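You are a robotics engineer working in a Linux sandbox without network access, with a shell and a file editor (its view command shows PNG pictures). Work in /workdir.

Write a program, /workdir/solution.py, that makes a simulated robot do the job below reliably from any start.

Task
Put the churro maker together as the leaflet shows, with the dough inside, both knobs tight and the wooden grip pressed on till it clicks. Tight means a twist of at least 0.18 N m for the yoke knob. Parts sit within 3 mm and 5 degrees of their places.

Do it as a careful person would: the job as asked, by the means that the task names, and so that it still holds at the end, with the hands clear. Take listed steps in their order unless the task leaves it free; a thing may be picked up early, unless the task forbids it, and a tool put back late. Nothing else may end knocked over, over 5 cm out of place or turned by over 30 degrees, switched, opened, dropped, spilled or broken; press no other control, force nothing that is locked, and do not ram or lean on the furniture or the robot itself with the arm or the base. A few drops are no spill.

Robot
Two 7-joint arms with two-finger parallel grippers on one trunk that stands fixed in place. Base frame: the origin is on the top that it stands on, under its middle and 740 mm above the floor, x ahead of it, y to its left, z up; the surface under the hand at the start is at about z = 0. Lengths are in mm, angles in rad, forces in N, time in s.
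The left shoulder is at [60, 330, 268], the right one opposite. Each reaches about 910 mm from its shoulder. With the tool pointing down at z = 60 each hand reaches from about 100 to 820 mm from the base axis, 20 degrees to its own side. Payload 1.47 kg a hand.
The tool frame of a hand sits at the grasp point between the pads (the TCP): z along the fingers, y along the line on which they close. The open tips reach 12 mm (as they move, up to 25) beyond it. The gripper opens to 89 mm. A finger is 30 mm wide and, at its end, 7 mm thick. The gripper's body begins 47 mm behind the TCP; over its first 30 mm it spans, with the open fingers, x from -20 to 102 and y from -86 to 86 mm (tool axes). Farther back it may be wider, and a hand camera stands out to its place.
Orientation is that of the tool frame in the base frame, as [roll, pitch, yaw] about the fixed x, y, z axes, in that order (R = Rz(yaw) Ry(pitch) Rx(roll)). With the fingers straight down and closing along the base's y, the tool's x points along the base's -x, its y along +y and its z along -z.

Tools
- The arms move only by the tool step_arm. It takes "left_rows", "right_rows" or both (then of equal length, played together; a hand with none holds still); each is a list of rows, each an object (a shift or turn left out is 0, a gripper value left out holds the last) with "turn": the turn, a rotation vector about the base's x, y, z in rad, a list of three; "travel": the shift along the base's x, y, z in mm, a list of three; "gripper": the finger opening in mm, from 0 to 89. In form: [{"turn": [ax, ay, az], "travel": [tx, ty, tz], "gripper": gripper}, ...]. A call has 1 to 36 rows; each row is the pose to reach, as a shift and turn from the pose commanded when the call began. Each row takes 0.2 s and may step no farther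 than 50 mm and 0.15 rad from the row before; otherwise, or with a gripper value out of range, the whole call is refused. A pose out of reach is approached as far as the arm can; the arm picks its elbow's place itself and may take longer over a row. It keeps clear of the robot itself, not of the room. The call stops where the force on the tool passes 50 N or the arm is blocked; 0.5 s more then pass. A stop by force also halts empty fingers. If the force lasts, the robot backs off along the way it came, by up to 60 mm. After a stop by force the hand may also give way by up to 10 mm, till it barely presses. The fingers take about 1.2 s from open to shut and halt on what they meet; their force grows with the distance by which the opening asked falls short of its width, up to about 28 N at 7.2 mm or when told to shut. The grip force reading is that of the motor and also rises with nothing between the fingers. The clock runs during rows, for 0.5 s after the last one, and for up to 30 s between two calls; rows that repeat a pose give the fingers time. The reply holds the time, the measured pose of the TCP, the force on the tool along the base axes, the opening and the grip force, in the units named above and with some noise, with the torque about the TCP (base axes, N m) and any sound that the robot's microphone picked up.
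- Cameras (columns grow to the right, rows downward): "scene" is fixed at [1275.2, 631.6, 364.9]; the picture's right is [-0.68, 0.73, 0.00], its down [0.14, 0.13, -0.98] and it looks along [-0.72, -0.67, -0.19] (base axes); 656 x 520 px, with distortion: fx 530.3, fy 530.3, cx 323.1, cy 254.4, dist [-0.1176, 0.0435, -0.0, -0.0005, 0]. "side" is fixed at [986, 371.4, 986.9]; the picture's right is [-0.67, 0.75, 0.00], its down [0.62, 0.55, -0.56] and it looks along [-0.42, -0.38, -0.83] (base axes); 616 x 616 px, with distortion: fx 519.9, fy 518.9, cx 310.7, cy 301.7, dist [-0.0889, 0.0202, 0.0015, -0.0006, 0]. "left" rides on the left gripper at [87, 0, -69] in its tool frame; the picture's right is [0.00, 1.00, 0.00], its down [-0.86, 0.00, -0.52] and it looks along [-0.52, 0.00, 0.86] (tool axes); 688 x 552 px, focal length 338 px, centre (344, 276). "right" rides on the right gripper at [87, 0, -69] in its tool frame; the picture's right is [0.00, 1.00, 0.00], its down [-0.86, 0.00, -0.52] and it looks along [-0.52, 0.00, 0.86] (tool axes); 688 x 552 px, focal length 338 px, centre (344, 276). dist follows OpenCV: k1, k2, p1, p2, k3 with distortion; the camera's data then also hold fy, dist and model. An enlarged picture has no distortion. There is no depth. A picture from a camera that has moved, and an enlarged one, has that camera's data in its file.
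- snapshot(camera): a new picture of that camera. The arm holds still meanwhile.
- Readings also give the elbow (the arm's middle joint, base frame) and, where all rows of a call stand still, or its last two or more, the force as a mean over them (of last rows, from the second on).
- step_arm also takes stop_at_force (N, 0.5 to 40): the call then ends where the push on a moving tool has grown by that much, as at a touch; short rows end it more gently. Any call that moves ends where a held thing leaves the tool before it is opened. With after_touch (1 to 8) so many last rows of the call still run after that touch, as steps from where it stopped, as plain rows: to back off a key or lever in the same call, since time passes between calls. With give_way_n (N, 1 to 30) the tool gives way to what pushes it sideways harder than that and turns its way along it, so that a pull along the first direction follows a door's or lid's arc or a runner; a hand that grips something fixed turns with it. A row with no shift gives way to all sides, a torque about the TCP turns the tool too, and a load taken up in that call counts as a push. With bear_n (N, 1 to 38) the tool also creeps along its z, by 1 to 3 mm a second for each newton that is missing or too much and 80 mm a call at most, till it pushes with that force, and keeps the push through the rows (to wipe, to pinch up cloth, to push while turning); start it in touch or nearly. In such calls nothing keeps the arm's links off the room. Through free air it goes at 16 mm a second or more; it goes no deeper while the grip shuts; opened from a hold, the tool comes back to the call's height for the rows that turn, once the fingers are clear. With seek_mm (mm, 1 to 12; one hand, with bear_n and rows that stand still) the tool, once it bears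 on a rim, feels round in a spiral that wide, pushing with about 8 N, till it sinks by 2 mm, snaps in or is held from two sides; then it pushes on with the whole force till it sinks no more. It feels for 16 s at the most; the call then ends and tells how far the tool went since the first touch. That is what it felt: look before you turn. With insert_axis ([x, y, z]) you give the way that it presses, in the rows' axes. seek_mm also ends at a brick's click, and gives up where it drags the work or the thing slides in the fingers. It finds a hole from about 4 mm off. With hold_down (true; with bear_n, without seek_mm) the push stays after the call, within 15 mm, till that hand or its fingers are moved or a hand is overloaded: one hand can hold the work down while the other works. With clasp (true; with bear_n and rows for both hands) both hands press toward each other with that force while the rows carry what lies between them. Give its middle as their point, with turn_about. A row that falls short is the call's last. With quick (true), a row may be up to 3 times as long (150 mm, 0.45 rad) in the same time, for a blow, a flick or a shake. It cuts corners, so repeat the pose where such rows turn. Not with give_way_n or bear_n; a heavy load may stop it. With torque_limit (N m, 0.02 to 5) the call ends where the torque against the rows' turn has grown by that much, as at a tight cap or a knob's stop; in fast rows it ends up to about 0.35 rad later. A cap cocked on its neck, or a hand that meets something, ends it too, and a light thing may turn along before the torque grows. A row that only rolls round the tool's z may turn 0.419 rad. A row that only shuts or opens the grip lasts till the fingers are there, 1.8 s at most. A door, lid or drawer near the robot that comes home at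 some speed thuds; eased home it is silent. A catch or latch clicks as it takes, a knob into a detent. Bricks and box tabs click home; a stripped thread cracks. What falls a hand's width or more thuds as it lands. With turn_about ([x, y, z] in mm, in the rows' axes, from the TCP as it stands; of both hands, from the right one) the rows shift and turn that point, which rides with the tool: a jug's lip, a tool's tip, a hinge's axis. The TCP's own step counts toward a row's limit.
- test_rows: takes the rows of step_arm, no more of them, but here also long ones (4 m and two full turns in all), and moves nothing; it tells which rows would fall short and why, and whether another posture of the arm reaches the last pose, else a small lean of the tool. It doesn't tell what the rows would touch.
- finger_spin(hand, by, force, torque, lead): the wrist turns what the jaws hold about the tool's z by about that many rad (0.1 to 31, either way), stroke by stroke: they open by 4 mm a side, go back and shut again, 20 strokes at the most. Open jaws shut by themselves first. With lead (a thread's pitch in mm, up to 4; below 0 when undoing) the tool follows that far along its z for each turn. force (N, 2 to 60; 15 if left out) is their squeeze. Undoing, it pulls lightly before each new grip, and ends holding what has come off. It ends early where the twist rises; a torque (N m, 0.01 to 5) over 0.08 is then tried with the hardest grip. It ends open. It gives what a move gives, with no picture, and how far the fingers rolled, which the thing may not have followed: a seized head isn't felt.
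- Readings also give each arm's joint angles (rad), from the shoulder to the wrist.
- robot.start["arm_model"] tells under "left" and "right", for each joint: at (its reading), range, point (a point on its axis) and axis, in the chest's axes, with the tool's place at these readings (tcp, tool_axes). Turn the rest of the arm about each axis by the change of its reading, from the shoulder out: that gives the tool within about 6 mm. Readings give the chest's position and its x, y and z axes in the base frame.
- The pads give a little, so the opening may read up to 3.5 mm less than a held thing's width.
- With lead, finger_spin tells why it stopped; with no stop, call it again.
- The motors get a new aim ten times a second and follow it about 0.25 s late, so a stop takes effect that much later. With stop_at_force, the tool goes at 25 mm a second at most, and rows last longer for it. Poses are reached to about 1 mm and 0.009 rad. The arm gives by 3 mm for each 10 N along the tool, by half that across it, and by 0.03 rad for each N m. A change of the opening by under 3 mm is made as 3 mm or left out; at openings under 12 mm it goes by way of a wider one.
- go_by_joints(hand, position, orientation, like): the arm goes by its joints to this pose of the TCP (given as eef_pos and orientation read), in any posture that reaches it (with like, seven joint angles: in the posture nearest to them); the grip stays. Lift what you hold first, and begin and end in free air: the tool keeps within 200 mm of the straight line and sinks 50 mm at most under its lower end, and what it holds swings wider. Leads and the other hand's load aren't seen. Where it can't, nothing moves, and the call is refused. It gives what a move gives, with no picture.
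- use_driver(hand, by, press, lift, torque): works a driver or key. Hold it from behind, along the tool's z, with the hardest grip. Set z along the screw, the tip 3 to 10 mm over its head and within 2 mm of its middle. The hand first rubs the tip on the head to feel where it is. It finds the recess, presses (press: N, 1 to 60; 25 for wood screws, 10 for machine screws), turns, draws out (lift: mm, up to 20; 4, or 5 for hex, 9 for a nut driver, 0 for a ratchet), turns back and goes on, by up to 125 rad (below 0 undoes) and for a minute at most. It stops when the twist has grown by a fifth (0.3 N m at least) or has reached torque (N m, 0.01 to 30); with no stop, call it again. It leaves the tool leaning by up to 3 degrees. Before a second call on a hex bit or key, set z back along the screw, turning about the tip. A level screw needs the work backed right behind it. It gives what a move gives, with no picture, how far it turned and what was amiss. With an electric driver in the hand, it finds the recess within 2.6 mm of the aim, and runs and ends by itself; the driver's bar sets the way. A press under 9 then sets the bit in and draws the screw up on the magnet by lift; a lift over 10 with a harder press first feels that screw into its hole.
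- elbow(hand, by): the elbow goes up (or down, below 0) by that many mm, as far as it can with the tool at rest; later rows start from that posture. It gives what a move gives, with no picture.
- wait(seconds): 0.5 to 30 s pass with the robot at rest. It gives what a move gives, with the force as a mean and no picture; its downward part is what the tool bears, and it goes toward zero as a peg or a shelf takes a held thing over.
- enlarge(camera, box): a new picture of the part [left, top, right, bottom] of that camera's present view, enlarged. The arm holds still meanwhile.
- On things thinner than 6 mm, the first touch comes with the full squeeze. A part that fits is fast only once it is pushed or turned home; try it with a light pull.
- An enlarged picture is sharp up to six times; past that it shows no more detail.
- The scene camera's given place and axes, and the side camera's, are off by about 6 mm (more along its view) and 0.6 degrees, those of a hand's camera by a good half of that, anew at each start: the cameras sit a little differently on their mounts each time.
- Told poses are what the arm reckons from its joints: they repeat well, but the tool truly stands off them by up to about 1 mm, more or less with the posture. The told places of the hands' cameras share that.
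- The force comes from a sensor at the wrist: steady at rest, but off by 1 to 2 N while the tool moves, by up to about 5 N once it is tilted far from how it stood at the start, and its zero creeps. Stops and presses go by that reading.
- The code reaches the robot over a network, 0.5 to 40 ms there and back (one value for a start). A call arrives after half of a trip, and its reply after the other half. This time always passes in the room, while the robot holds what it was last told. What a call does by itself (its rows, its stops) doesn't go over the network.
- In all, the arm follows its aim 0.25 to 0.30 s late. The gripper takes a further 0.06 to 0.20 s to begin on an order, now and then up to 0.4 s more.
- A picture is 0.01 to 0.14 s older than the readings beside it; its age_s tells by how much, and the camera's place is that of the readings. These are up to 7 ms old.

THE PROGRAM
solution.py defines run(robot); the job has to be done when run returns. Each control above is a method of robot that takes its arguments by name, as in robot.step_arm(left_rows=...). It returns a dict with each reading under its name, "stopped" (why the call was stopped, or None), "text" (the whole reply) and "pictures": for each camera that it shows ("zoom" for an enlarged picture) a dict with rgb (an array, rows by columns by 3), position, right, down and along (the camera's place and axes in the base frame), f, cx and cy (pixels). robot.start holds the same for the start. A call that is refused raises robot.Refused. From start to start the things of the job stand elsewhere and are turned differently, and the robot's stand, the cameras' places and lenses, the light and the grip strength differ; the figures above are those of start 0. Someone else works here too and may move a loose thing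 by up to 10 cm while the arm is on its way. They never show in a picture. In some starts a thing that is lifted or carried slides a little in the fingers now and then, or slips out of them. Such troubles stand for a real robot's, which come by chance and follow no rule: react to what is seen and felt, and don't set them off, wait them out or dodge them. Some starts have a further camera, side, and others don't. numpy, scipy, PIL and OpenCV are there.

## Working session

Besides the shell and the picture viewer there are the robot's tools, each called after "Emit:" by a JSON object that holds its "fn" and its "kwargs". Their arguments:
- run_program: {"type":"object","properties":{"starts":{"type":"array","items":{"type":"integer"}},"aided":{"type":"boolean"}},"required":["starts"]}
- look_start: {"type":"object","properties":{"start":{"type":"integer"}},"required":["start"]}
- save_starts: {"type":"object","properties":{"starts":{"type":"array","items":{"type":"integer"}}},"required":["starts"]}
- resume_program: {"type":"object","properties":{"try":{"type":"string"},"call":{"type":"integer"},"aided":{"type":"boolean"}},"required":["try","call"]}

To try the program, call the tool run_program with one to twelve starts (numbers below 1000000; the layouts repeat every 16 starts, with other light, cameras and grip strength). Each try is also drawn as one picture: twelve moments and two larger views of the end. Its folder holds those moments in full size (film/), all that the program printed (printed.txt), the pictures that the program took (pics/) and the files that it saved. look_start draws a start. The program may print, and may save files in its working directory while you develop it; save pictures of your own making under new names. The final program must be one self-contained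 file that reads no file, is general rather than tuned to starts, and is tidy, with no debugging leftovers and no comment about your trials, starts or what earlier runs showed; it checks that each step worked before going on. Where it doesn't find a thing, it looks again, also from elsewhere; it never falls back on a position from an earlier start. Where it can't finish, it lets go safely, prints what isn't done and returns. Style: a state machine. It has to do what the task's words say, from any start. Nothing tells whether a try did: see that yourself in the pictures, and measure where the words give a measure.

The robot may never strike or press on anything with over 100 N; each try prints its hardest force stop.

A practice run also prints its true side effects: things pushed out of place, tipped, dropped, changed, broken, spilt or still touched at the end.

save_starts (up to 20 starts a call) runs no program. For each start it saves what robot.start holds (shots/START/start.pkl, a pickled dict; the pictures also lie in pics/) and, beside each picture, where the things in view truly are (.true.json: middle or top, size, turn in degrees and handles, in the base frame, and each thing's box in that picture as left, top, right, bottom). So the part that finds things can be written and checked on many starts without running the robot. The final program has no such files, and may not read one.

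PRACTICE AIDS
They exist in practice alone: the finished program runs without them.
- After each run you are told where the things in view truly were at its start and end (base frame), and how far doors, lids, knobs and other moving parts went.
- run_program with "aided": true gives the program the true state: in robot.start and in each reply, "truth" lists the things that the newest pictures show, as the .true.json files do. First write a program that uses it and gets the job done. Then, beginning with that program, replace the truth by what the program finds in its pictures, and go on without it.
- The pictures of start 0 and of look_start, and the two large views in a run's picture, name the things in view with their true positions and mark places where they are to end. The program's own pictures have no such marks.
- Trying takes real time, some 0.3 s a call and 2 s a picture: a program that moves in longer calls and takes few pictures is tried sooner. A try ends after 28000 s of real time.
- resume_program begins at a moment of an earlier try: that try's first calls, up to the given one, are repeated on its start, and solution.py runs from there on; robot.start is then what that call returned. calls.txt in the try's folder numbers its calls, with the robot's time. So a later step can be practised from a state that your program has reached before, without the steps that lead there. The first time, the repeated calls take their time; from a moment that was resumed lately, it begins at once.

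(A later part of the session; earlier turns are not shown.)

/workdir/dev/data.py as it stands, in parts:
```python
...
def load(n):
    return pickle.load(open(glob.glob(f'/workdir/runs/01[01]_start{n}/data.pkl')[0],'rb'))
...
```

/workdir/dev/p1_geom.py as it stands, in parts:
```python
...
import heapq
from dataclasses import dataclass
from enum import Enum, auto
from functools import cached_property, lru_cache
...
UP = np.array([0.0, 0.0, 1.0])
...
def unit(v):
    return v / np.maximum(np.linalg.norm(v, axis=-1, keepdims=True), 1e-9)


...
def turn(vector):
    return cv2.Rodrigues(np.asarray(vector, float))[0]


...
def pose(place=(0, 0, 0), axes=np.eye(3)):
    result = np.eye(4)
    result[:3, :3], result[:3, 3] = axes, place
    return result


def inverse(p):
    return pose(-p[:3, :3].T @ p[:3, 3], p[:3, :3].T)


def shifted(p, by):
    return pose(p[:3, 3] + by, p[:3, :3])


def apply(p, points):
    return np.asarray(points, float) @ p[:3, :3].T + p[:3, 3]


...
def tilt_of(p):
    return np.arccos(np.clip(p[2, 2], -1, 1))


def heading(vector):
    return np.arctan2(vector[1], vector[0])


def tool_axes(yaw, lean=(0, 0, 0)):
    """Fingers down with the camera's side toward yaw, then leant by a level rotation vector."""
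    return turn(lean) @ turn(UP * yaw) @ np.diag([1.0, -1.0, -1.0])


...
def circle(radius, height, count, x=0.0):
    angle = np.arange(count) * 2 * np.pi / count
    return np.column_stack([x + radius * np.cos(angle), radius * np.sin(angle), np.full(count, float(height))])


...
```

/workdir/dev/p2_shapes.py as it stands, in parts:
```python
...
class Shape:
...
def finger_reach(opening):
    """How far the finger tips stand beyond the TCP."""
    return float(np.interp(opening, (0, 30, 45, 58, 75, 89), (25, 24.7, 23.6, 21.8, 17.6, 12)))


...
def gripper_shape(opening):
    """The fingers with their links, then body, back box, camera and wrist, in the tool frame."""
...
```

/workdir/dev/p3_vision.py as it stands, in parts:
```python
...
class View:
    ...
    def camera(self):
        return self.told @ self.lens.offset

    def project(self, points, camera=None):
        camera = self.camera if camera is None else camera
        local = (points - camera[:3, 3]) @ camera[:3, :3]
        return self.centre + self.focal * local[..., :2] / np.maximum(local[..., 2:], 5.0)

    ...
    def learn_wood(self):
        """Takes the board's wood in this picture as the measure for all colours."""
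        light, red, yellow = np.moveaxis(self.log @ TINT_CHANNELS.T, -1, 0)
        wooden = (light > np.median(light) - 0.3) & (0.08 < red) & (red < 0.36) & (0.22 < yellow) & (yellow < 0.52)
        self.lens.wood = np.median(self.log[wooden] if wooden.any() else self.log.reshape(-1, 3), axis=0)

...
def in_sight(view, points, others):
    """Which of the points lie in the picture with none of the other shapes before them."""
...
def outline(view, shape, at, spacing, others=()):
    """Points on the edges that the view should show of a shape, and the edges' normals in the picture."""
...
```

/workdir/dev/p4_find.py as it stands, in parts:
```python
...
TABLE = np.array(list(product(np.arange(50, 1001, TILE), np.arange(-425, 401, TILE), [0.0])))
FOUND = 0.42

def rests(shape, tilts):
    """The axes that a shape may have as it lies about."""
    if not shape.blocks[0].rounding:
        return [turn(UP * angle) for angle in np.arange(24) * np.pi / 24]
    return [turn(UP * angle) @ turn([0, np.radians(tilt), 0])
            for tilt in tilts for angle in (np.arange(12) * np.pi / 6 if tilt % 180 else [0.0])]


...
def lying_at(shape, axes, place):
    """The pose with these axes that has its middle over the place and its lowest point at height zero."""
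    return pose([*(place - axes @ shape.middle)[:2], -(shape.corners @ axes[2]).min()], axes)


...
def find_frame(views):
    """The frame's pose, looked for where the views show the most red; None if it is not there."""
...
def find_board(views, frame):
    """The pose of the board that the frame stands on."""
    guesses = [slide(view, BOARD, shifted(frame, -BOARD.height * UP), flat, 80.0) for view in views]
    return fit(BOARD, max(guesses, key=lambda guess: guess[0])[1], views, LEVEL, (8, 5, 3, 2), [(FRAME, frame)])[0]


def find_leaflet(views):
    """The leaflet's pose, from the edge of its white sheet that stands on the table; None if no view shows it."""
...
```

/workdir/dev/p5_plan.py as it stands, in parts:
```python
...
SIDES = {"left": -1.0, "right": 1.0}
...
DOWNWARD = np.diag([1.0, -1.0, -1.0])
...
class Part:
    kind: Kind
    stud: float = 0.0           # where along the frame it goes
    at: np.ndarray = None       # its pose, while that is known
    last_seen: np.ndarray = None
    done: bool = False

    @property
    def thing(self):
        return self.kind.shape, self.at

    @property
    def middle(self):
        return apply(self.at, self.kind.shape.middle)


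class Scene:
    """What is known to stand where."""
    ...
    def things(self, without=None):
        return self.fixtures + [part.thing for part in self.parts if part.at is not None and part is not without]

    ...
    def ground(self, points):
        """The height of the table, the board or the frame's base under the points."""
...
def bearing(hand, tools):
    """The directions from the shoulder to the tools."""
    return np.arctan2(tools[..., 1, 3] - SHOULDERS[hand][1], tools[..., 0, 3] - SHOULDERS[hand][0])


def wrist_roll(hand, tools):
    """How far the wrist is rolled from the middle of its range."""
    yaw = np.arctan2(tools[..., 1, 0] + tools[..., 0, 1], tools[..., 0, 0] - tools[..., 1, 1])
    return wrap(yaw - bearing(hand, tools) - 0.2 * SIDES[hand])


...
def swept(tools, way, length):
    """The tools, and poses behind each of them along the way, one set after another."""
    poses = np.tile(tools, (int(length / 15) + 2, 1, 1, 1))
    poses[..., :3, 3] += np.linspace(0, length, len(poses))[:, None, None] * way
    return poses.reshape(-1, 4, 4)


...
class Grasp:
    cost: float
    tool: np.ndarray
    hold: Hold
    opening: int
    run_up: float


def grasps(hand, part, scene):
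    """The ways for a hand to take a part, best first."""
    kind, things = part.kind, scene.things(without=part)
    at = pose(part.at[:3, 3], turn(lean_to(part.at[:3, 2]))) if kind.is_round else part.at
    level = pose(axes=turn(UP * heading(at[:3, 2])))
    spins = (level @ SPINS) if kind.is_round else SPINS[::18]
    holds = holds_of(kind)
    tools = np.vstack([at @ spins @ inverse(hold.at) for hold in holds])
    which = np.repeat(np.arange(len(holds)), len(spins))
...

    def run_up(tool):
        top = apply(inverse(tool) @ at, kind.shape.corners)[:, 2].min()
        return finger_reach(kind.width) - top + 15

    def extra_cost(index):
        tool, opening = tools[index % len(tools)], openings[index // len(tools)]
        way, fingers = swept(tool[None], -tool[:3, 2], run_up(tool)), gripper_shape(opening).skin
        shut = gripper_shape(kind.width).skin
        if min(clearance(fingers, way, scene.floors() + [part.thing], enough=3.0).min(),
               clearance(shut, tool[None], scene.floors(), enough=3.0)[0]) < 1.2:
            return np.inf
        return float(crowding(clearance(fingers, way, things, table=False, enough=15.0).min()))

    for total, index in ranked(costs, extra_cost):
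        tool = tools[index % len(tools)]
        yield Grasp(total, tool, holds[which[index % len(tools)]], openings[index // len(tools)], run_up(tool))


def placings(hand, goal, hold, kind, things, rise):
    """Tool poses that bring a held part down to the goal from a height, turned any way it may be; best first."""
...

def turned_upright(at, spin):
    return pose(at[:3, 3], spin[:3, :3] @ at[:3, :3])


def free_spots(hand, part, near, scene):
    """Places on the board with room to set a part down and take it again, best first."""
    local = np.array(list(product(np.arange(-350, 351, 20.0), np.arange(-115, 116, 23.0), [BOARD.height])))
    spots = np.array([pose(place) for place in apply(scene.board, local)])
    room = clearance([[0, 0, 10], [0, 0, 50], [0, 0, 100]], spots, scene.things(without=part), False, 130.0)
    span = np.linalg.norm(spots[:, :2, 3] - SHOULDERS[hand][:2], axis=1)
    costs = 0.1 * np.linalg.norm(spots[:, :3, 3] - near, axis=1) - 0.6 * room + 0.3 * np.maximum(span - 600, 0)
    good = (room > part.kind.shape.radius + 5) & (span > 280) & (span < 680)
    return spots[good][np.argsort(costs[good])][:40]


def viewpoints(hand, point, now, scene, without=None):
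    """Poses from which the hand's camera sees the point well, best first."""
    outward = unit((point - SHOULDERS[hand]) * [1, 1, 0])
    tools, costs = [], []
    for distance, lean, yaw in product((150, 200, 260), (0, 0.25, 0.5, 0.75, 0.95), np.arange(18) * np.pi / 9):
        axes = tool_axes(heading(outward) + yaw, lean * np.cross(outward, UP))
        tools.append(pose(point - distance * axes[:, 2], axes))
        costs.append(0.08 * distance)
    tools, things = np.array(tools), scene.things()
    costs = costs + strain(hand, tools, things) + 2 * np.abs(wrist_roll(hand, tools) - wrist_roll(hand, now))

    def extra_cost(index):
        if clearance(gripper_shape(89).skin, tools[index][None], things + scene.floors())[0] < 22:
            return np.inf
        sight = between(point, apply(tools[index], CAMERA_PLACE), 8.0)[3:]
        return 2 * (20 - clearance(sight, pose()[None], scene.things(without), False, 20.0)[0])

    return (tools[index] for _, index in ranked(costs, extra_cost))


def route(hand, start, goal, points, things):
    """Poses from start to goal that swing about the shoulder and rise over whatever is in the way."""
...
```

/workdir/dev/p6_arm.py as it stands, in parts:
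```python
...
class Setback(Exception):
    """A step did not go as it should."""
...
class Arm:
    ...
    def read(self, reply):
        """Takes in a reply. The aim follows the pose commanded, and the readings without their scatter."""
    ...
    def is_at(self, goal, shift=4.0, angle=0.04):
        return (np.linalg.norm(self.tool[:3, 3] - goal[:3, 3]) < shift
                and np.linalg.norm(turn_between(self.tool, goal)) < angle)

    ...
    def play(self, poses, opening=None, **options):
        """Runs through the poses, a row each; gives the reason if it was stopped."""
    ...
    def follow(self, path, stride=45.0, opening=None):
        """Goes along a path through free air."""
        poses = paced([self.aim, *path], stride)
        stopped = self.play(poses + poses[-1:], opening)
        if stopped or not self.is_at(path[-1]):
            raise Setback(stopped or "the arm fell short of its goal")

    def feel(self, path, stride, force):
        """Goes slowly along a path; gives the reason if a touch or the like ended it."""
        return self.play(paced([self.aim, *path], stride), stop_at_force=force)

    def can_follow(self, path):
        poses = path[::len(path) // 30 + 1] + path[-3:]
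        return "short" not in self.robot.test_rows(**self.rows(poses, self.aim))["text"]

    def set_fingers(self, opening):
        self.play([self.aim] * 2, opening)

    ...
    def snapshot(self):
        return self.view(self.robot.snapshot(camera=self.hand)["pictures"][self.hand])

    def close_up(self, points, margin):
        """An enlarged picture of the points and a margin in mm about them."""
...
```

```bash
cd /workdir/dev; cat > p7_cell.py <<'E'


# ---------------------------------------------------------------- moving about and looking

# Rounds of tool poses (x, y, yaw, lean) from which the right hand's camera overlooks the table.
OVERVIEWS = [[pose([x, y, 320], tool_axes(yaw, [0, -lean, 0])) for x, y, yaw, lean in spots] for spots in (
    ((330, -40, 0, 0.1), (540, -40, 0, 0.15), (690, -40, 0, 0.5)),
    ((640, -60, 1.9, 0.3), (420, -130, 1.7, 0), (240, -130, 1.5, 0)),
    ((260, 60, -0.7, 0), (420, 40, -1.4, 0), (620, -20, -1.4, 0.3)))]
# Loose things may have been moved, so the hands travel above the tallest of them everywhere.
LOOSE_LAYER = Shape([box("grey", (-200, 1100), (-700, 700), (0, 100))]), pose()
IN_HAND = np.array([4, 0.5, 4, 0.01, 0.1, 0.1])


class Workcell:
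    """The two arms, of which one works at a time, and what they know of the scene."""

    def __init__(self, robot, parts):
        self.arms = {hand: Arm(robot, hand) for hand in SIDES}
        self.arm = self.arms["left"]
        self.scene = Scene(parts)
        self.load = self.hold = None    # the part in the hand, and its pose in the tool's frame

    def way_to(self, goal):
        points = gripper_shape(round(self.arm.opening)).skin
        if self.load:
            points = np.vstack([points, apply(self.hold, self.load.kind.shape.skin)])
        return route(self.arm.hand, self.arm.aim, goal, points, self.scene.things() + [LOOSE_LAYER])

    def can_reach(self, *goals):
        return self.arm.can_follow(self.way_to(goals[0]) + list(goals[1:]))

    def travel(self, goal, opening=None):
        self.arm.follow(self.way_to(goal), 30.0 if self.load else 45.0, opening)

    def back_off(self, length):
        """Draws the tool back along its fingers."""
        self.arm.follow([self.arm.aim @ pose(-length * UP)], 15.0)

    def park(self):
        self.travel(pose(SHOULDERS[self.arm.hand] + [240, 0, 62], tool_axes(0)), 89)

    def use(self, hand):
        """Changes over to a hand; the first time, it gets to know its camera."""
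        if hand != self.arm.hand:
            self.park()
            self.arm = self.arms[hand]
            self.arm.rest(0.5)
        if self.arm.frame is None and self.scene.frame is not None:
            self.calibrate()

    def calibrate(self):
        frame, arm, views = self.scene.frame, self.arm, []
        roll = wrist_roll(arm.hand, arm.aim)
        for yaw in np.copysign(2.0, roll) * np.array([1, 0, -1]):
            self.travel(pose(frame[:3, 3] + 258 * UP, tool_axes(bearing(arm.hand, frame) + yaw)), 89)
            views.append(arm.close_up(apply(frame, [[0, 0, 73]]), 125))
        if arm.lens.wood is None:
            views[1].learn_wood()
        found, share = calibrate(views, frame)
        if share < 0.4:
            raise Setback("the frame does not show as it should")
        arm.frame = found

    def overview(self, tools):
        self.use("right")
        views = []
        for tool in tools:
            self.travel(tool, 89)
            views.append(self.arm.snapshot())
        return views

    def survey(self):
        """Finds the frame, what else stands fixed, and the parts that show from above."""
        scene, views = self.scene, []
        for tools in OVERVIEWS:
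            views += self.overview(tools)
            views[1].learn_wood()
            scene.frame = find_frame(views)
            if scene.frame is not None:
                break
        else:
            raise Setback("the frame is not to be seen")
        self.calibrate()
        scene.frame = self.arm.frame
        scene.board = find_board(views, scene.frame)
        leaflet = find_leaflet(views)
        scene.fixtures = [*ROBOT, (FRAME, scene.frame)] + ([] if leaflet is None else [(LEAFLET, leaflet)])
        rings = search(RING, None, (0,), views, scene.ground, scene.fixtures, TABLE[scene.ground(TABLE) > 0])
        scene.fixtures += [(RING, at) for score, at in rings[:1] if score > FOUND]
        for part in sorted(scene.parts, key=lambda part: (part.kind.colour is None, -part.kind.shape.radius)):
            self.find(part, views, TABLE, part.kind.tilts if part.kind.colour else (0,))

    def find(self, part, views, tiles, tilts=None):
        """Looks for a part over the tiles; tells whether it is there."""
        kind, scene = part.kind, self.scene
        lifts = (0,) if kind.is_round else (0, -SUPPORTS.corners[:, 2].min())
        part.at = None
        for score, at in search(kind.shape, kind.colour, tilts or kind.tilts, views, scene.ground, scene.things(),
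                                tiles, lifts):
            middle = apply(at, kind.shape.middle)
            if score > FOUND and all(np.linalg.norm(middle - place) > 15 for place in part.ruled_out):
                part.at, part.last_seen = at, middle
                return True
        return False

    def look_at(self, point, part=None, elsewhere=False):
        """Takes the camera to where it sees the point; if asked, well away from where it is now."""
        eye = apply(self.arm.aim, CAMERA_PLACE)
        tools = (tool for tool in viewpoints(self.arm.hand, point, self.arm.aim, self.scene, part)
                 if not elsewhere or np.linalg.norm(apply(tool, CAMERA_PLACE) - eye) > 80)
        tool = next(filter(self.can_reach, islice(tools, 12)), None)
        if tool is not None:
            self.travel(tool, 89)
        return tool is not None

    def hunt(self, part):
        """Looks for a part about the place where it was last, then over the whole table from three sides."""
        if part.last_seen is not None:
            spot, views = part.last_seen * [1, 1, 0] + 90 * UP, []
            for again in (False, True):
                if self.look_at(spot, elsewhere=again):
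                    views.append(self.arm.snapshot())
            if self.find(part, views, tiles_near(spot, 180)):
                return
        for tools in OVERVIEWS:
            if self.find(part, self.overview(tools), TABLE):
                return
        part.ruled_out.clear()
        raise Setback(f"the {part.kind.name} is not to be seen")

    def pinpoint(self, part):
        """Looks closely at a part from two sides; tells whether it lies where it was thought to."""
        middle, corners, views = part.middle, apply(part.at, part.kind.shape.corners), []
        for again in (False, True):
            if self.look_at(middle, part, again):
                views += [self.arm.snapshot(), self.arm.close_up(corners, 15)]
        if not self.find(part, views, middle[None]):
            part.ruled_out.append(middle)
            self.find(part, views[-2:], tiles_near(middle, 150))
            return False
        self.check_neighbours(part, views[::2])
        return True

    def check_neighbours(self, part, views):
        """Brings the places of the loose parts about this one up to date."""
        for other in self.scene.parts:
            if other is part or other.done:
                continue
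            if other.at is not None:
                hiders = self.scene.things(without=other)
                seeing = [view for view in views if in_sight(view, other.middle[None], [view.fingers, *hiders])[0]]
                if (np.linalg.norm(other.middle - part.middle) > 220 or not seeing
                        or agreement(*other.thing, seeing, hiders) > 0.25):
                    continue
            known = other.at
            if not self.find(other, views, tiles_near(part.middle if known is None else other.middle, 130)):
                other.at = known

    def best_hand(self, part):
        """The hand that takes a part most easily, with a liking for the one at work."""
        def cost(hand):
            grasp = next(grasps(hand, part, self.scene), None)
            span = np.linalg.norm(part.middle - SHOULDERS[hand])
            return (grasp.cost if grasp else 1000 + span / 10) + 15 * (hand != self.arm.hand)
        return min(SIDES, key=cost)

    def measure_hold(self, view):
        """Finds how the load sits in the fingers."""
        shape = self.load.kind.shape
        at, _ = fit(shape, view.tool @ self.hold, [view], IN_HAND, (5, 3, 2, 1.2, 0.8, 0.5), axes=view.tool[:3, :3])
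        if agreement(shape, at, [view]) < 0.3:
            raise Setback(f"the {self.load.kind.name} does not show in the fingers")
        self.hold = inverse(view.tool) @ at
        return at
E
cat > p8_job.py <<'E'


# ---------------------------------------------------------------- the job

TOUCH = 7.0
DOUGH_SQUEEZE = 3.5     # mm; the dough then bears well under half the force that would dent it
KNOB_TORQUE = 0.3
HARDEST_PRESS = 48.0
MOST_SETBACKS = 8       # for each part


class State(Enum):
    SURVEY = auto()
    NEXT_PART = auto()
    LOCATE = auto()
    GRASP = auto()
    SET_DOWN = auto()
    CARRY = auto()
    INSERT = auto()
    TIGHTEN = auto()
    PRESS = auto()
    RELEASE = auto()
    VERIFY = auto()
    RECOVER = auto()
    GIVE_UP = auto()
    FINISH = auto()
    END = auto()


class Job:
    """The state machine. Each state is the method of its name, which gives the next state."""

    def __init__(self, robot):
        self.robot = robot
        self.parts = [Part(NOZZLE_KIND), Part(BARREL_KIND), Part(DOUGH_KIND), Part(PLUNGER_KIND), Part(YOKE_KIND),
                      Part(KNOB_KIND, STUDS[0]), Part(KNOB_KIND, STUDS[1]), Part(GRIP_KIND)]
        self.cell = Workcell(robot, self.parts)
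        self.scene = self.cell.scene
        self.part = self.taken = self.seat = None
        self.setbacks = 0

    @property
    def arm(self):
        return self.cell.arm

    def run(self):
        state = State.SURVEY
        while state is not State.END:
            try:
                state = getattr(self, state.name.lower())()
            except (Setback, self.robot.Refused) as trouble:
                print(f"{state.name}: {trouble}")
                self.setbacks += 1
                if state in (State.GIVE_UP, State.FINISH):
                    state = State.END
                else:
                    state = State.RECOVER if self.setbacks < MOST_SETBACKS else State.GIVE_UP
        missing = [part.kind.name for part in self.parts if not part.done]
        print("Not done: " + ", ".join(missing) if missing else "The churro maker is put together.")

    def survey(self):
        self.cell.survey()
        return State.NEXT_PART

    def next_part(self):
        self.part = next((part for part in self.parts if not part.done), None)
        self.setbacks = 0
        return State.LOCATE if self.part else State.FINISH

    def locate(self):
        cell, part = self.cell, self.part
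        for _ in range(6):
            if part.at is None:
                cell.hunt(part)
            cell.use(cell.best_hand(part))
            if cell.pinpoint(part) and cell.best_hand(part) == self.arm.hand:
                return State.GRASP
        raise Setback(f"the {part.kind.name} is not where it seemed to be")

    def grasp(self):
        cell, arm, part, kind = self.cell, self.arm, self.part, self.part.kind
        options = islice(grasps(arm.hand, part, self.scene), 12)
        grasp = next((grasp for grasp in options if cell.can_reach(grasp.before, grasp.tool)), None)
        if grasp is None:
            raise Setback(f"there is no way to take the {kind.name}")
        cell.travel(grasp.before, grasp.opening)
        view, others = arm.close_up(apply(part.at, kind.shape.corners), 12), self.scene.things(without=part)
        at, _ = fit(kind.shape, part.at, [view], LEVEL, (3, 2, 1.2, 0.8), others)
        if agreement(kind.shape, at, [view], others) < 0.3:
            raise Setback(f"the {kind.name} is no longer where it was")
        tool = shifted(grasp.tool, apply(at, kind.shape.middle) - part.middle)
        part.at = at
        arm.follow([tool @ pose((10 - grasp.run_up) * UP)], 10.0)
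        if arm.feel([tool], 4.0, TOUCH) and not arm.is_at(tool, 2.0):
            raise Setback(f"the fingers met something on their way to the {kind.name}")
        self.close_on(kind)
        hold = inverse(arm.tool) @ at
        cell.load, cell.hold, self.taken = part, shifted(hold, [0, -apply(hold, kind.waist * UP)[1], 0]), grasp
        part.at, part.ruled_out = None, []
        arm.follow([shifted(arm.aim, 30 * UP)], 10.0)
        self.check_grip()
        return State.CARRY if grasp.hold.rest is None else State.SET_DOWN

    def close_on(self, kind):
        if kind is DOUGH_KIND:
            self.arm.set_fingers(kind.width)
            self.arm.set_fingers(kind.width - DOUGH_SQUEEZE)
        else:
            self.arm.set_fingers(0)
        if not self.is_gripping(kind):
            raise Setback(f"the fingers did not close on the {kind.name}")

    def is_gripping(self, kind):
        return -5 < self.arm.opening - kind.width < 2.5 and self.arm.squeeze > (1.0 if kind is DOUGH_KIND else 8.0)

    def check_grip(self):
        if not self.is_gripping(self.part.kind):
            raise Setback(f"the {self.part.kind.name} has slipped out")

    def set_down(self):
        """Puts the load on a free spot of the board, from where it can be taken in a better way."""
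        cell, arm, part, kind = self.cell, self.arm, self.part, self.part.kind
        rest = self.taken.hold.rest or 0.0
        cell.measure_hold(arm.close_up(apply(arm.tool @ cell.hold, kind.shape.corners), 10))
        tools = stagings(arm.hand, part, cell.hold, rest, arm.aim[:3, 3], self.scene)
        tool = next((tool for tool in islice(tools, 12) if cell.can_reach(shifted(tool, 30 * UP), tool)), None)
        if tool is None:
            raise Setback(f"there is no room to set the {kind.name} down")
        cell.travel(shifted(tool, 30 * UP))
        self.check_grip()
        goal = tool @ cell.hold
        cell.measure_hold(arm.close_up(apply(arm.tool @ cell.hold, kind.shape.corners), 10))
        tool = placed_like(goal, cell.hold, tool)
        arm.follow([shifted(tool, 10 * UP)], 10.0)
        arm.feel([shifted(tool, -0.5 * UP)], 1.5, 4.0)
        self.let_go()
        return State.LOCATE

    def let_go(self):
        cell, arm, part = self.cell, self.arm, self.part
        part.at = arm.tool @ cell.hold
        part.last_seen = part.middle
        arm.set_fingers(min(89, part.kind.width + RELEASE))
        cell.load = None
        cell.back_off(run_up(part.kind, cell.hold))

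    def carry(self):
        cell, arm, part, kind = self.cell, self.arm, self.part, self.part.kind
        self.seat = arm.frame @ pose([part.stud, 0, kind.seat])
        goal, rise = shifted(self.seat, self.short_of_seat() * UP), kind.lead + 18 - self.short_of_seat()
        tools = placings(arm.hand, goal, cell.hold, kind, self.scene.things(), rise)
        tool = next((tool for tool in islice(tools, 12) if cell.can_reach(shifted(tool, rise * UP), tool)), None)
        if tool is None:
            raise Setback(f"there is no way to put the {kind.name} in")
        cell.travel(shifted(tool, rise * UP))
        self.check_grip()
        return State.INSERT

    def short_of_seat(self):
        """How far above its seat the part in hand is to be let go or worked on."""
        kind = self.part.kind
        if kind is DOUGH_KIND:
            return kind.lead + 2 - (self.cell.hold[2, 3] - finger_reach(kind.width - DOUGH_SQUEEZE))
        return 0.0

    def sight_seat(self):
        """Measures the load and what it goes onto in one picture; gives the tool's pose that would seat it."""
        cell, arm, part, kind = self.cell, self.arm, self.part, self.part.kind
        mates = {BARREL_KIND: NOZZLE_KIND, DOUGH_KIND: BARREL_KIND, PLUNGER_KIND: BARREL_KIND, GRIP_KIND: PLUNGER_KIND}
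        mate = next((other for other in self.parts if other.kind is mates.get(kind)), None)
        shape, at = (FRAME, arm.frame) if mate is None else (mate.kind.shape, arm.frame @ pose(mate.kind.seat * UP))
        mouth = apply(self.seat, circle(25 if mate else 60, kind.lead, 8))
        view = arm.close_up(np.vstack([apply(arm.tool @ cell.hold, kind.shape.corners), mouth]), 10)
        held = cell.measure_hold(view)
        others = [(kind.shape, held)] + [other.thing for other in self.parts if other.done and other is not mate]
        found, _ = fit(shape, at, [view], SEATED, (3, 2, 1.2, 0.8, 0.5), others)
        if agreement(shape, found, [view], others) < 0.3:
            raise Setback(f"the place for the {kind.name} does not show")
        self.seat = pose([*(found @ pose([part.stud, 0, 0]))[:2, 3], self.seat[2, 3]], arm.frame[:3, :3])
        return placed_like(self.seat, cell.hold, arm.aim, kind.is_round)

    def insert(self):
        arm, kind = self.arm, self.part.kind
        for _ in range(3):
            tool = self.sight_seat()
            above, short = shifted(tool, (kind.lead + 4) * UP), self.short_of_seat()
            arm.follow([above], 5.0)
            arm.follow([above], 5.0)
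            arm.feel([shifted(tool, (short - 1) * UP)], 2.0, 10.0)
            self.check_grip()
            if arm.tool[2, 3] - tool[2, 3] - short < SLACK.get(kind, 2.0):
                return {KNOB_KIND: State.TIGHTEN, GRIP_KIND: State.PRESS}.get(kind, State.RELEASE)
            arm.follow([shifted(tool, (kind.lead + 18) * UP)], 10.0)
        raise Setback(f"the {kind.name} does not go in")

    def tighten(self):
        arm = self.arm
        for _ in range(6):
            stopped = arm.read(self.robot.finger_spin(hand=arm.hand, by=31, lead=THREAD_PITCH, torque=KNOB_TORQUE))
            if stopped and "twist" in stopped:
                return State.RELEASE
            if stopped:
                raise Setback(stopped)
        raise Setback("the knob turns without getting tight")

    def press(self):
        arm = self.arm
        for _ in range(20):
            arm.play([shifted(arm.aim, -1.5 * UP), shifted(arm.aim, -3 * UP)])
            if "snap" in arm.reply["text"]:
                arm.follow([shifted(arm.aim, (self.seat - arm.tool @ self.cell.hold)[2, 3] * UP)], 4.0)
                return State.RELEASE
            if arm.force[2] > HARDEST_PRESS:
                break
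        raise Setback("the grip does not click")

    def release(self):
        self.let_go()
        return State.VERIFY

    def verify(self):
        arm, part, kind = self.arm, self.part, self.part.kind
        view = arm.close_up(apply(self.seat, kind.shape.corners), 12)
        part.at, part.done = self.seat, True
        return State.NEXT_PART

    def recover(self):
        cell, arm = self.cell, self.arm
        arm.rest(0.5)
        if cell.load and self.is_gripping(cell.load.kind):
            arm.follow([shifted(arm.aim, 40 * UP)], 10.0)
            return State.SET_DOWN
        if cell.load:
            cell.load.last_seen, cell.load = arm.tool[:3, 3], None
        arm.set_fingers(min(89, max(arm.opening, self.part.kind.width if self.part else 0) + RELEASE))
        cell.back_off(40)
        return State.LOCATE if self.part else State.SURVEY

    def give_up(self):
        self.cell.park()
        return State.END

    def finish(self):
        self.cell.park()
        return State.END


SEATED = np.array([5, 5, 1e-3, 1e-5, 1e-5, 0.01])
SLACK = {KNOB_KIND: 1.5, GRIP_KIND: 6.0}


def run(robot):
    Job(robot).run()
E
python - <<'E'
s=open('/workdir/dev/p5_plan.py').read()
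s=s.replace('''    last_seen: np.ndarray = None
''','''    last_seen: np.ndarray = None
    ruled_out: list = field(default_factory=list)   # places where a close look did not find it
''')
s=s.replace('''    opening: int
    run_up: float
''','''    opening: int
    run_up: float

    @property
    def before(self):
        return self.tool @ pose(-self.run_up * UP)


def run_up(kind, hold):
    """How far the tool has to draw back from a hold till the fingers are well clear of the part."""
    return finger_reach(kind.width) - apply(hold, kind.shape.corners)[:, 2].min() + 15
''')
s=s.replace('''    def run_up(tool):
        top = apply(inverse(tool) @ at, kind.shape.corners)[:, 2].min()
        return finger_reach(kind.width) - top + 15

''','')
s=s.replace("swept(tool[None], -tool[:3, 2], run_up(tool))","swept(tool[None], -tool[:3, 2], run_up(kind, inverse(tool) @ at))")
s=s.replace('''        tool = tools[index % len(tools)]
        yield Grasp(total, tool, holds[which[index % len(tools)]], openings[index // len(tools)], run_up(tool))''','''        hold = holds[which[index % len(tools)]]
        yield Grasp(total, tools[index % len(tools)], hold, openings[index // len(tools)], run_up(kind, hold.at))''')
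a=s.index('def turned_upright'); b=s.index('def free_spots')
s=s[:a]+'''def turned_upright(at, spin):
    return pose(at[:3, 3], spin[:3, :3] @ at[:3, :3])


def placed_like(goal, hold, tool, is_round=True):
    """The pose nearest to the tool's that brings the part held to the goal."""
    now = tool @ hold
    if is_round:
        axis = np.cross(now[:3, 2], goal[:3, 2])
        axes = turn(unit(axis) * np.arctan2(np.linalg.norm(axis), now[:3, 2] @ goal[:3, 2])) @ now[:3, :3]
    else:
        axes = goal[:3, :3] @ turn(UP * np.pi * (now[:3, 0] @ goal[:3, 0] < 0))
    return pose(goal[:3, 3], axes) @ inverse(hold)


'''+s[b:]
s=s.replace('''def viewpoints(''','''def stagings(hand, part, hold, rest, near, scene):
    """Tool poses that set a held part down at this tilt so that it can be taken in a better way; best first."""
    kind = part.kind
    down = DOWNWARD @ hold[:3, :3]
    axes = placed_like(pose(axes=turn([0, rest, 0]) if kind.is_round else np.eye(3)), hold, pose(axes=DOWNWARD),
                       kind.is_round) @ hold
    for spot in free_spots(hand, part, near, scene):
        goal = shifted(lying_at(kind.shape, axes[:3, :3], spot[:3, 3]), spot[2, 3] * UP)
        for tool in islice(placings(hand, goal, hold, kind, scene.things(), 30), 0, 30, 3 if rest else 30):
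            laid = Part(kind, at=tool @ hold)
            nexts = (next(grasps(other, laid, scene), None) for other in (hand, *SIDES))
            if any(grasp and grasp.cost < (150 if rest else 40) for grasp in nexts):
                yield tool
                break


def viewpoints(''')
s=s.replace("    down = DOWNWARD @ hold[:3, :3]\n","")
open('/workdir/dev/p5_plan.py','w').write(s)
s=open('/workdir/dev/p1_geom.py').read()
s=s.replace("import dataclass\n","import dataclass, field\n")
open('/workdir/dev/p1_geom.py','w').write(s)
s=open('/workdir/dev/p4_find.py').read()
s=s.replace('''def rests(shape, tilts):''','''def tiles_near(point, radius):
    return TABLE[np.linalg.norm((TABLE - point)[:, :2], axis=1) < radius]


def rests(shape, tilts):''')
open('/workdir/dev/p4_find.py','w').write(s)
E
cat > dbg.py <<'E'


# ---- dev logging (not part of the final program)
import time as _time
np.set_printoptions(precision=2, suppress=True, linewidth=200)
_T = {"truth": [], "t": 0.0, "job": None}
_NAMES = {"nozzle": "star nozzle", "barrel": "dough barrel", "dough": "roll of dough", "plunger": "plunger", "yoke": "yoke bar", "knob": "yoke knob", "grip": "plunger grip"}
_SHAPES = {id(k.shape): k.name for k in (NOZZLE_KIND, BARREL_KIND, DOUGH_KIND, PLUNGER_KIND, YOKE_KIND, KNOB_KIND, GRIP_KIND)}
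_SHAPES[id(FRAME)] = "frame"
def _fmt(p):
    return "%s tilt %.1f yaw %.0f" % (p[:3, 3].round(1), np.degrees(min(tilt_of(p), np.pi - tilt_of(p))), np.degrees(heading(p[:, 0])))
def _truth(name, near):
    T = [t for t in _T["truth"] if t["name"] == _NAMES.get(name)]
    if not T: return ""
    t = min(T, key=lambda t: np.linalg.norm(np.array(t["centre"]) - near))
    return " | true err %s tilt %s" % ((near - t["centre"]).round(1), t["tilt"])
class _Robot:
    def __init__(s, r): s._r = r; s.start = r.start; s.Refused = r.Refused; s.n = 0
    def __getattr__(s, name):
        f = getattr(s._r, name)
        def call(**k):
            r = f(**k); s.n += 1
            if r.get("truth"): _T["truth"] = r["truth"]
            _T["t"] = r.get("time", _T["t"])
            notes = [l[:110] for l in r["text"].split("\n") if l.startswith(("heard", "stopped", "fingers rolled"))]
            if name == "test_rows" and "short" in r["text"]: print("    test:", r["text"][:160])
            if notes or "stop_at_force" in k or "bear_n" in k or _T.get("loud"):
                h = _T["job"].arm.hand
                if h + "_eef_pos" in r: print("    #%d %s p %s F %s T %s w %s sq %s %s" % (s.n, name, r[h + "_eef_pos"], r[h + "_ft_force"], r[h + "_torque"], r[h + "_width"], r[h + "_finger_force"], notes))
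            return r
        return call
def _wrap_state(name):
    f = getattr(Job, name)
    def g(self):
        print("[%6.1f #%d cpu %.0f] %s %s %s" % (_T["t"], self.robot.n, _time.process_time(), name.upper(), self.part.kind.name if self.part else "", self.arm.hand), flush=True)
        _T["loud"] = name in ("press",)
        r = f(self)
        if name == "survey":
            print("    frame", _fmt(self.scene.frame), [(p.kind.name, None if p.at is None else p.middle.round().tolist()) for p in self.parts])
        if name == "locate": print("    at", _fmt(self.part.at), _truth(self.part.kind.name, self.part.middle))
        if name == "grasp": print("    cost %.0f hold %s w %.1f sq %.1f F %s" % (self.taken.cost, _fmt(self.cell.hold), self.arm.opening, self.arm.squeeze, self.arm.force))
        return r
    setattr(Job, name, g)
for _s in State:
    if _s is not State.END: _wrap_state(_s.name.lower())
_agreement, _search = agreement, search
def search(shape, *a, **k):
    _T["quiet"] = True
    r = _search(shape, *a, **k)
    _T["quiet"] = False
    print("    search", _SHAPES.get(id(shape)), [(round(float(s), 2), apply(at, shape.middle).round().tolist(), round(np.degrees(tilt_of(at)))) for s, at in r[:3]])
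    return r
_N = [0]
def agreement(shape, at, views, others=()):
    s = _agreement(shape, at, views, others)
    if not _T.get("quiet") and len(views) == 1 and not views[0].is_wide:
        v = views[0]; im = v.rgb.copy(); _N[0] += 1
        for u in v.project(outline(v, shape, at, shape.radius / 20, [v.fingers, *others])[0]): cv2.circle(im, (int(u[0] * 16), int(u[1] * 16)), 18, (0, 255, 0), -1, cv2.LINE_AA, 4)
        name = _SHAPES.get(id(shape)); cv2.imwrite("fit_%03d_%s.jpg" % (_N[0], name), im[:, :, ::-1])
        print("    fit_%03d %s %.2f %s | in tool %s%s" % (_N[0], name, s, _fmt(at), _fmt(inverse(v.tool) @ at), _truth(name, apply(at, shape.middle))))
    return s
def run(robot):
    job = _T["job"] = Job(_Robot(robot))
    job.run()
E
cat > build.sh <<'E'
#!/bin/bash
cd /workdir/dev; cat p[1-9]_*.py > ../solution.py; [ "$1" = clean ] || cat dbg.py "$@" >> ../solution.py; python -m py_compile ../solution.py && wc -l ../solution.py
E
chmod +x build.sh; ./build.sh
```

```text
1613 ../solution.py
```

Emit:
{"fn": "run_program", "kwargs": {"starts": [28], "aided": true}}

```text
start 28: the program ran to its end; ended at 438 s after 289 calls; force stops 0; side effects: none; picture: runs/015_start28/film.png
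truly, at the start (base frame, mm): star nozzle middle [681.0, -134.0, 34.0], turned -103.0 degrees; dough barrel middle [640.0, 8.0, 55.0], turned 110.0 degrees; roll of dough middle [595.0, 99.0, 41.0], turned 74.0 degrees; plunger middle [397.0, -188.0, 57.0], turned -44.0 degrees; yoke bar middle [260.0, 50.0, 30.0], turned 180.0 degrees; yoke knob middle [74.0, -97.0, 23.0], turned -15.0 degrees; yoke knob middle [330.0, 4.0, 23.0], turned 87.0 degrees; plunger grip middle [258.0, -42.0, 29.0], turned 131.0 degrees; churro maker frame middle [460.0, -55.0, 98.0], turned -180.0 degrees; churro work board middle [460.0, -25.0, 19.0], turned -180.0 degrees; leaflet middle [669.0, -328.0, 133.0], turned 178.0 degrees
truly, at the end (base frame, mm): star nozzle middle [460.0, -55.0, 68.0], turned -67.0 degrees; dough barrel middle [460.0, -55.0, 115.0], turned 110.0 degrees; roll of dough middle [460.0, -57.0, 101.0], turned 93.0 degrees; plunger middle [460.0, -56.0, 175.0], turned -36.0 degrees; yoke bar middle [460.0, -55.0, 163.0], turned -180.0 degrees; yoke knob middle [74.0, -97.0, 23.0], turned -15.0 degrees; yoke knob middle [330.0, 4.0, 23.0], turned 87.0 degrees; plunger grip middle [258.0, -42.0, 29.0], turned 131.0 degrees; churro maker frame middle [460.0, -55.0, 98.0], turned -180.0 degrees; leaflet middle [669.0, -328.0, 133.0], turned 178.0 degrees
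eft
[ 366.0 #232 cpu 109] LOCATE knob left
    search knob [(0.66, [73.0, -97.0, 20.0], 0), (0.61, [73.0, -95.0, 23.0], 52), (0.6, [72.0, -96.0, 23.0], 25)]
    at [ 73.  -96.9   9.8] tilt 0.0 yaw 9  | true err [-1.   0.1 -2.7] tilt 0
[ 372.5 #240 cpu 111] GRASP knob left
    test: left hand would fall short: row 13, 14, 15, 16, 17 (row 13: the arm would meet the other arm; short by 127.0 mm and 0.0 rad; another posture of the arm reaches 
    fit_023 knob 0.00 [ 73.  -96.9   9.8] tilt 0.0 yaw 9 | in tool [-0.2 -0.1 60.5] tilt 0.2 yaw -99 | true err [-1.   0.1 -2.7] tilt 0
GRASP: the knob is no longer where it was
[ 379.2 #244 cpu 111] RECOVER knob left
[ 383.3 #247 cpu 111] LOCATE knob left
    search knob [(0.67, [73.0, -97.0, 20.0], 0), (0.61, [73.0, -94.0, 22.0], 53), (0.61, [73.0, -95.0, 23.0], 26)]
    at [ 73.2 -96.6   9.6] tilt 0.0 yaw 9  | true err [-0.8  0.4 -2.9] tilt 0
[ 389.8 #255 cpu 114] GRASP knob left
    test: left hand would fall short: row 13, 14, 15, 16, 17 (row 13: the arm would meet the other arm; short by 127.0 mm and 0.0 rad; another posture of the arm reaches 
    fit_024 knob 0.00 [ 73.2 -96.6   9.6] tilt 0.0 yaw 9 | in tool [ 0.2 -0.1 60.9] tilt 0.1 yaw -99 | true err [-0.8  0.4 -2.9] tilt 0
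GRASP: the knob is no longer where it was
[ 397.0 #259 cpu 114] RECOVER knob left
[ 401.2 #262 cpu 114] LOCATE knob left
    search knob [(0.67, [73.0, -97.0, 20.0], 0), (0.62, [72.0, -96.0, 22.0], 25), (0.61, [71.0, -96.0, 23.0], 57)]
    at [ 73.3 -96.9   9.6] tilt 0.0 yaw 16  | true err [-0.7  0.1 -2.9] tilt 0
[ 407.7 #270 cpu 116] GRASP knob left
    test: left hand would fall short: row 13, 14, 15, 16, 17 (row 13: the arm would meet the other arm; short by 126.0 mm and 0.0 rad; another posture of the arm reaches 
    fit_025 knob 0.00 [ 73.3 -96.9   9.6] tilt 0.0 yaw 16 | in tool [ 0.  -0.1 60.7] tilt 0.3 yaw -106 | true err [-0.7  0.1 -2.9] tilt 0
GRASP: the knob is no longer where it was
[ 414.7 #274 cpu 116] RECOVER knob left
[ 419.0 #277 cpu 116] LOCATE knob left
    search knob [(0.65, [73.0, -97.0, 21.0], 0), (0.61, [73.0, -98.0, 23.0], 25), (0.6, [72.0, -96.0, 23.0], 26)]
    at [ 73.2 -96.8  10.1] tilt 0.0 yaw 13  | true err [-0.8  0.2 -2.4] tilt 0
[ 425.6 #285 cpu 119] GRASP knob left
    fit_026 knob 0.00 [ 73.2 -96.8  10.1] tilt 0.0 yaw 13 | in tool [ 0.1 -0.7 60.8] tilt 0.3 yaw -112 | true err [-0.8  0.2 -2.4] tilt 0
GRASP: the knob is no longer where it was
[ 432.9 #288 cpu 119] GIVE_UP knob left
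Not done: knob, knob, grip
```

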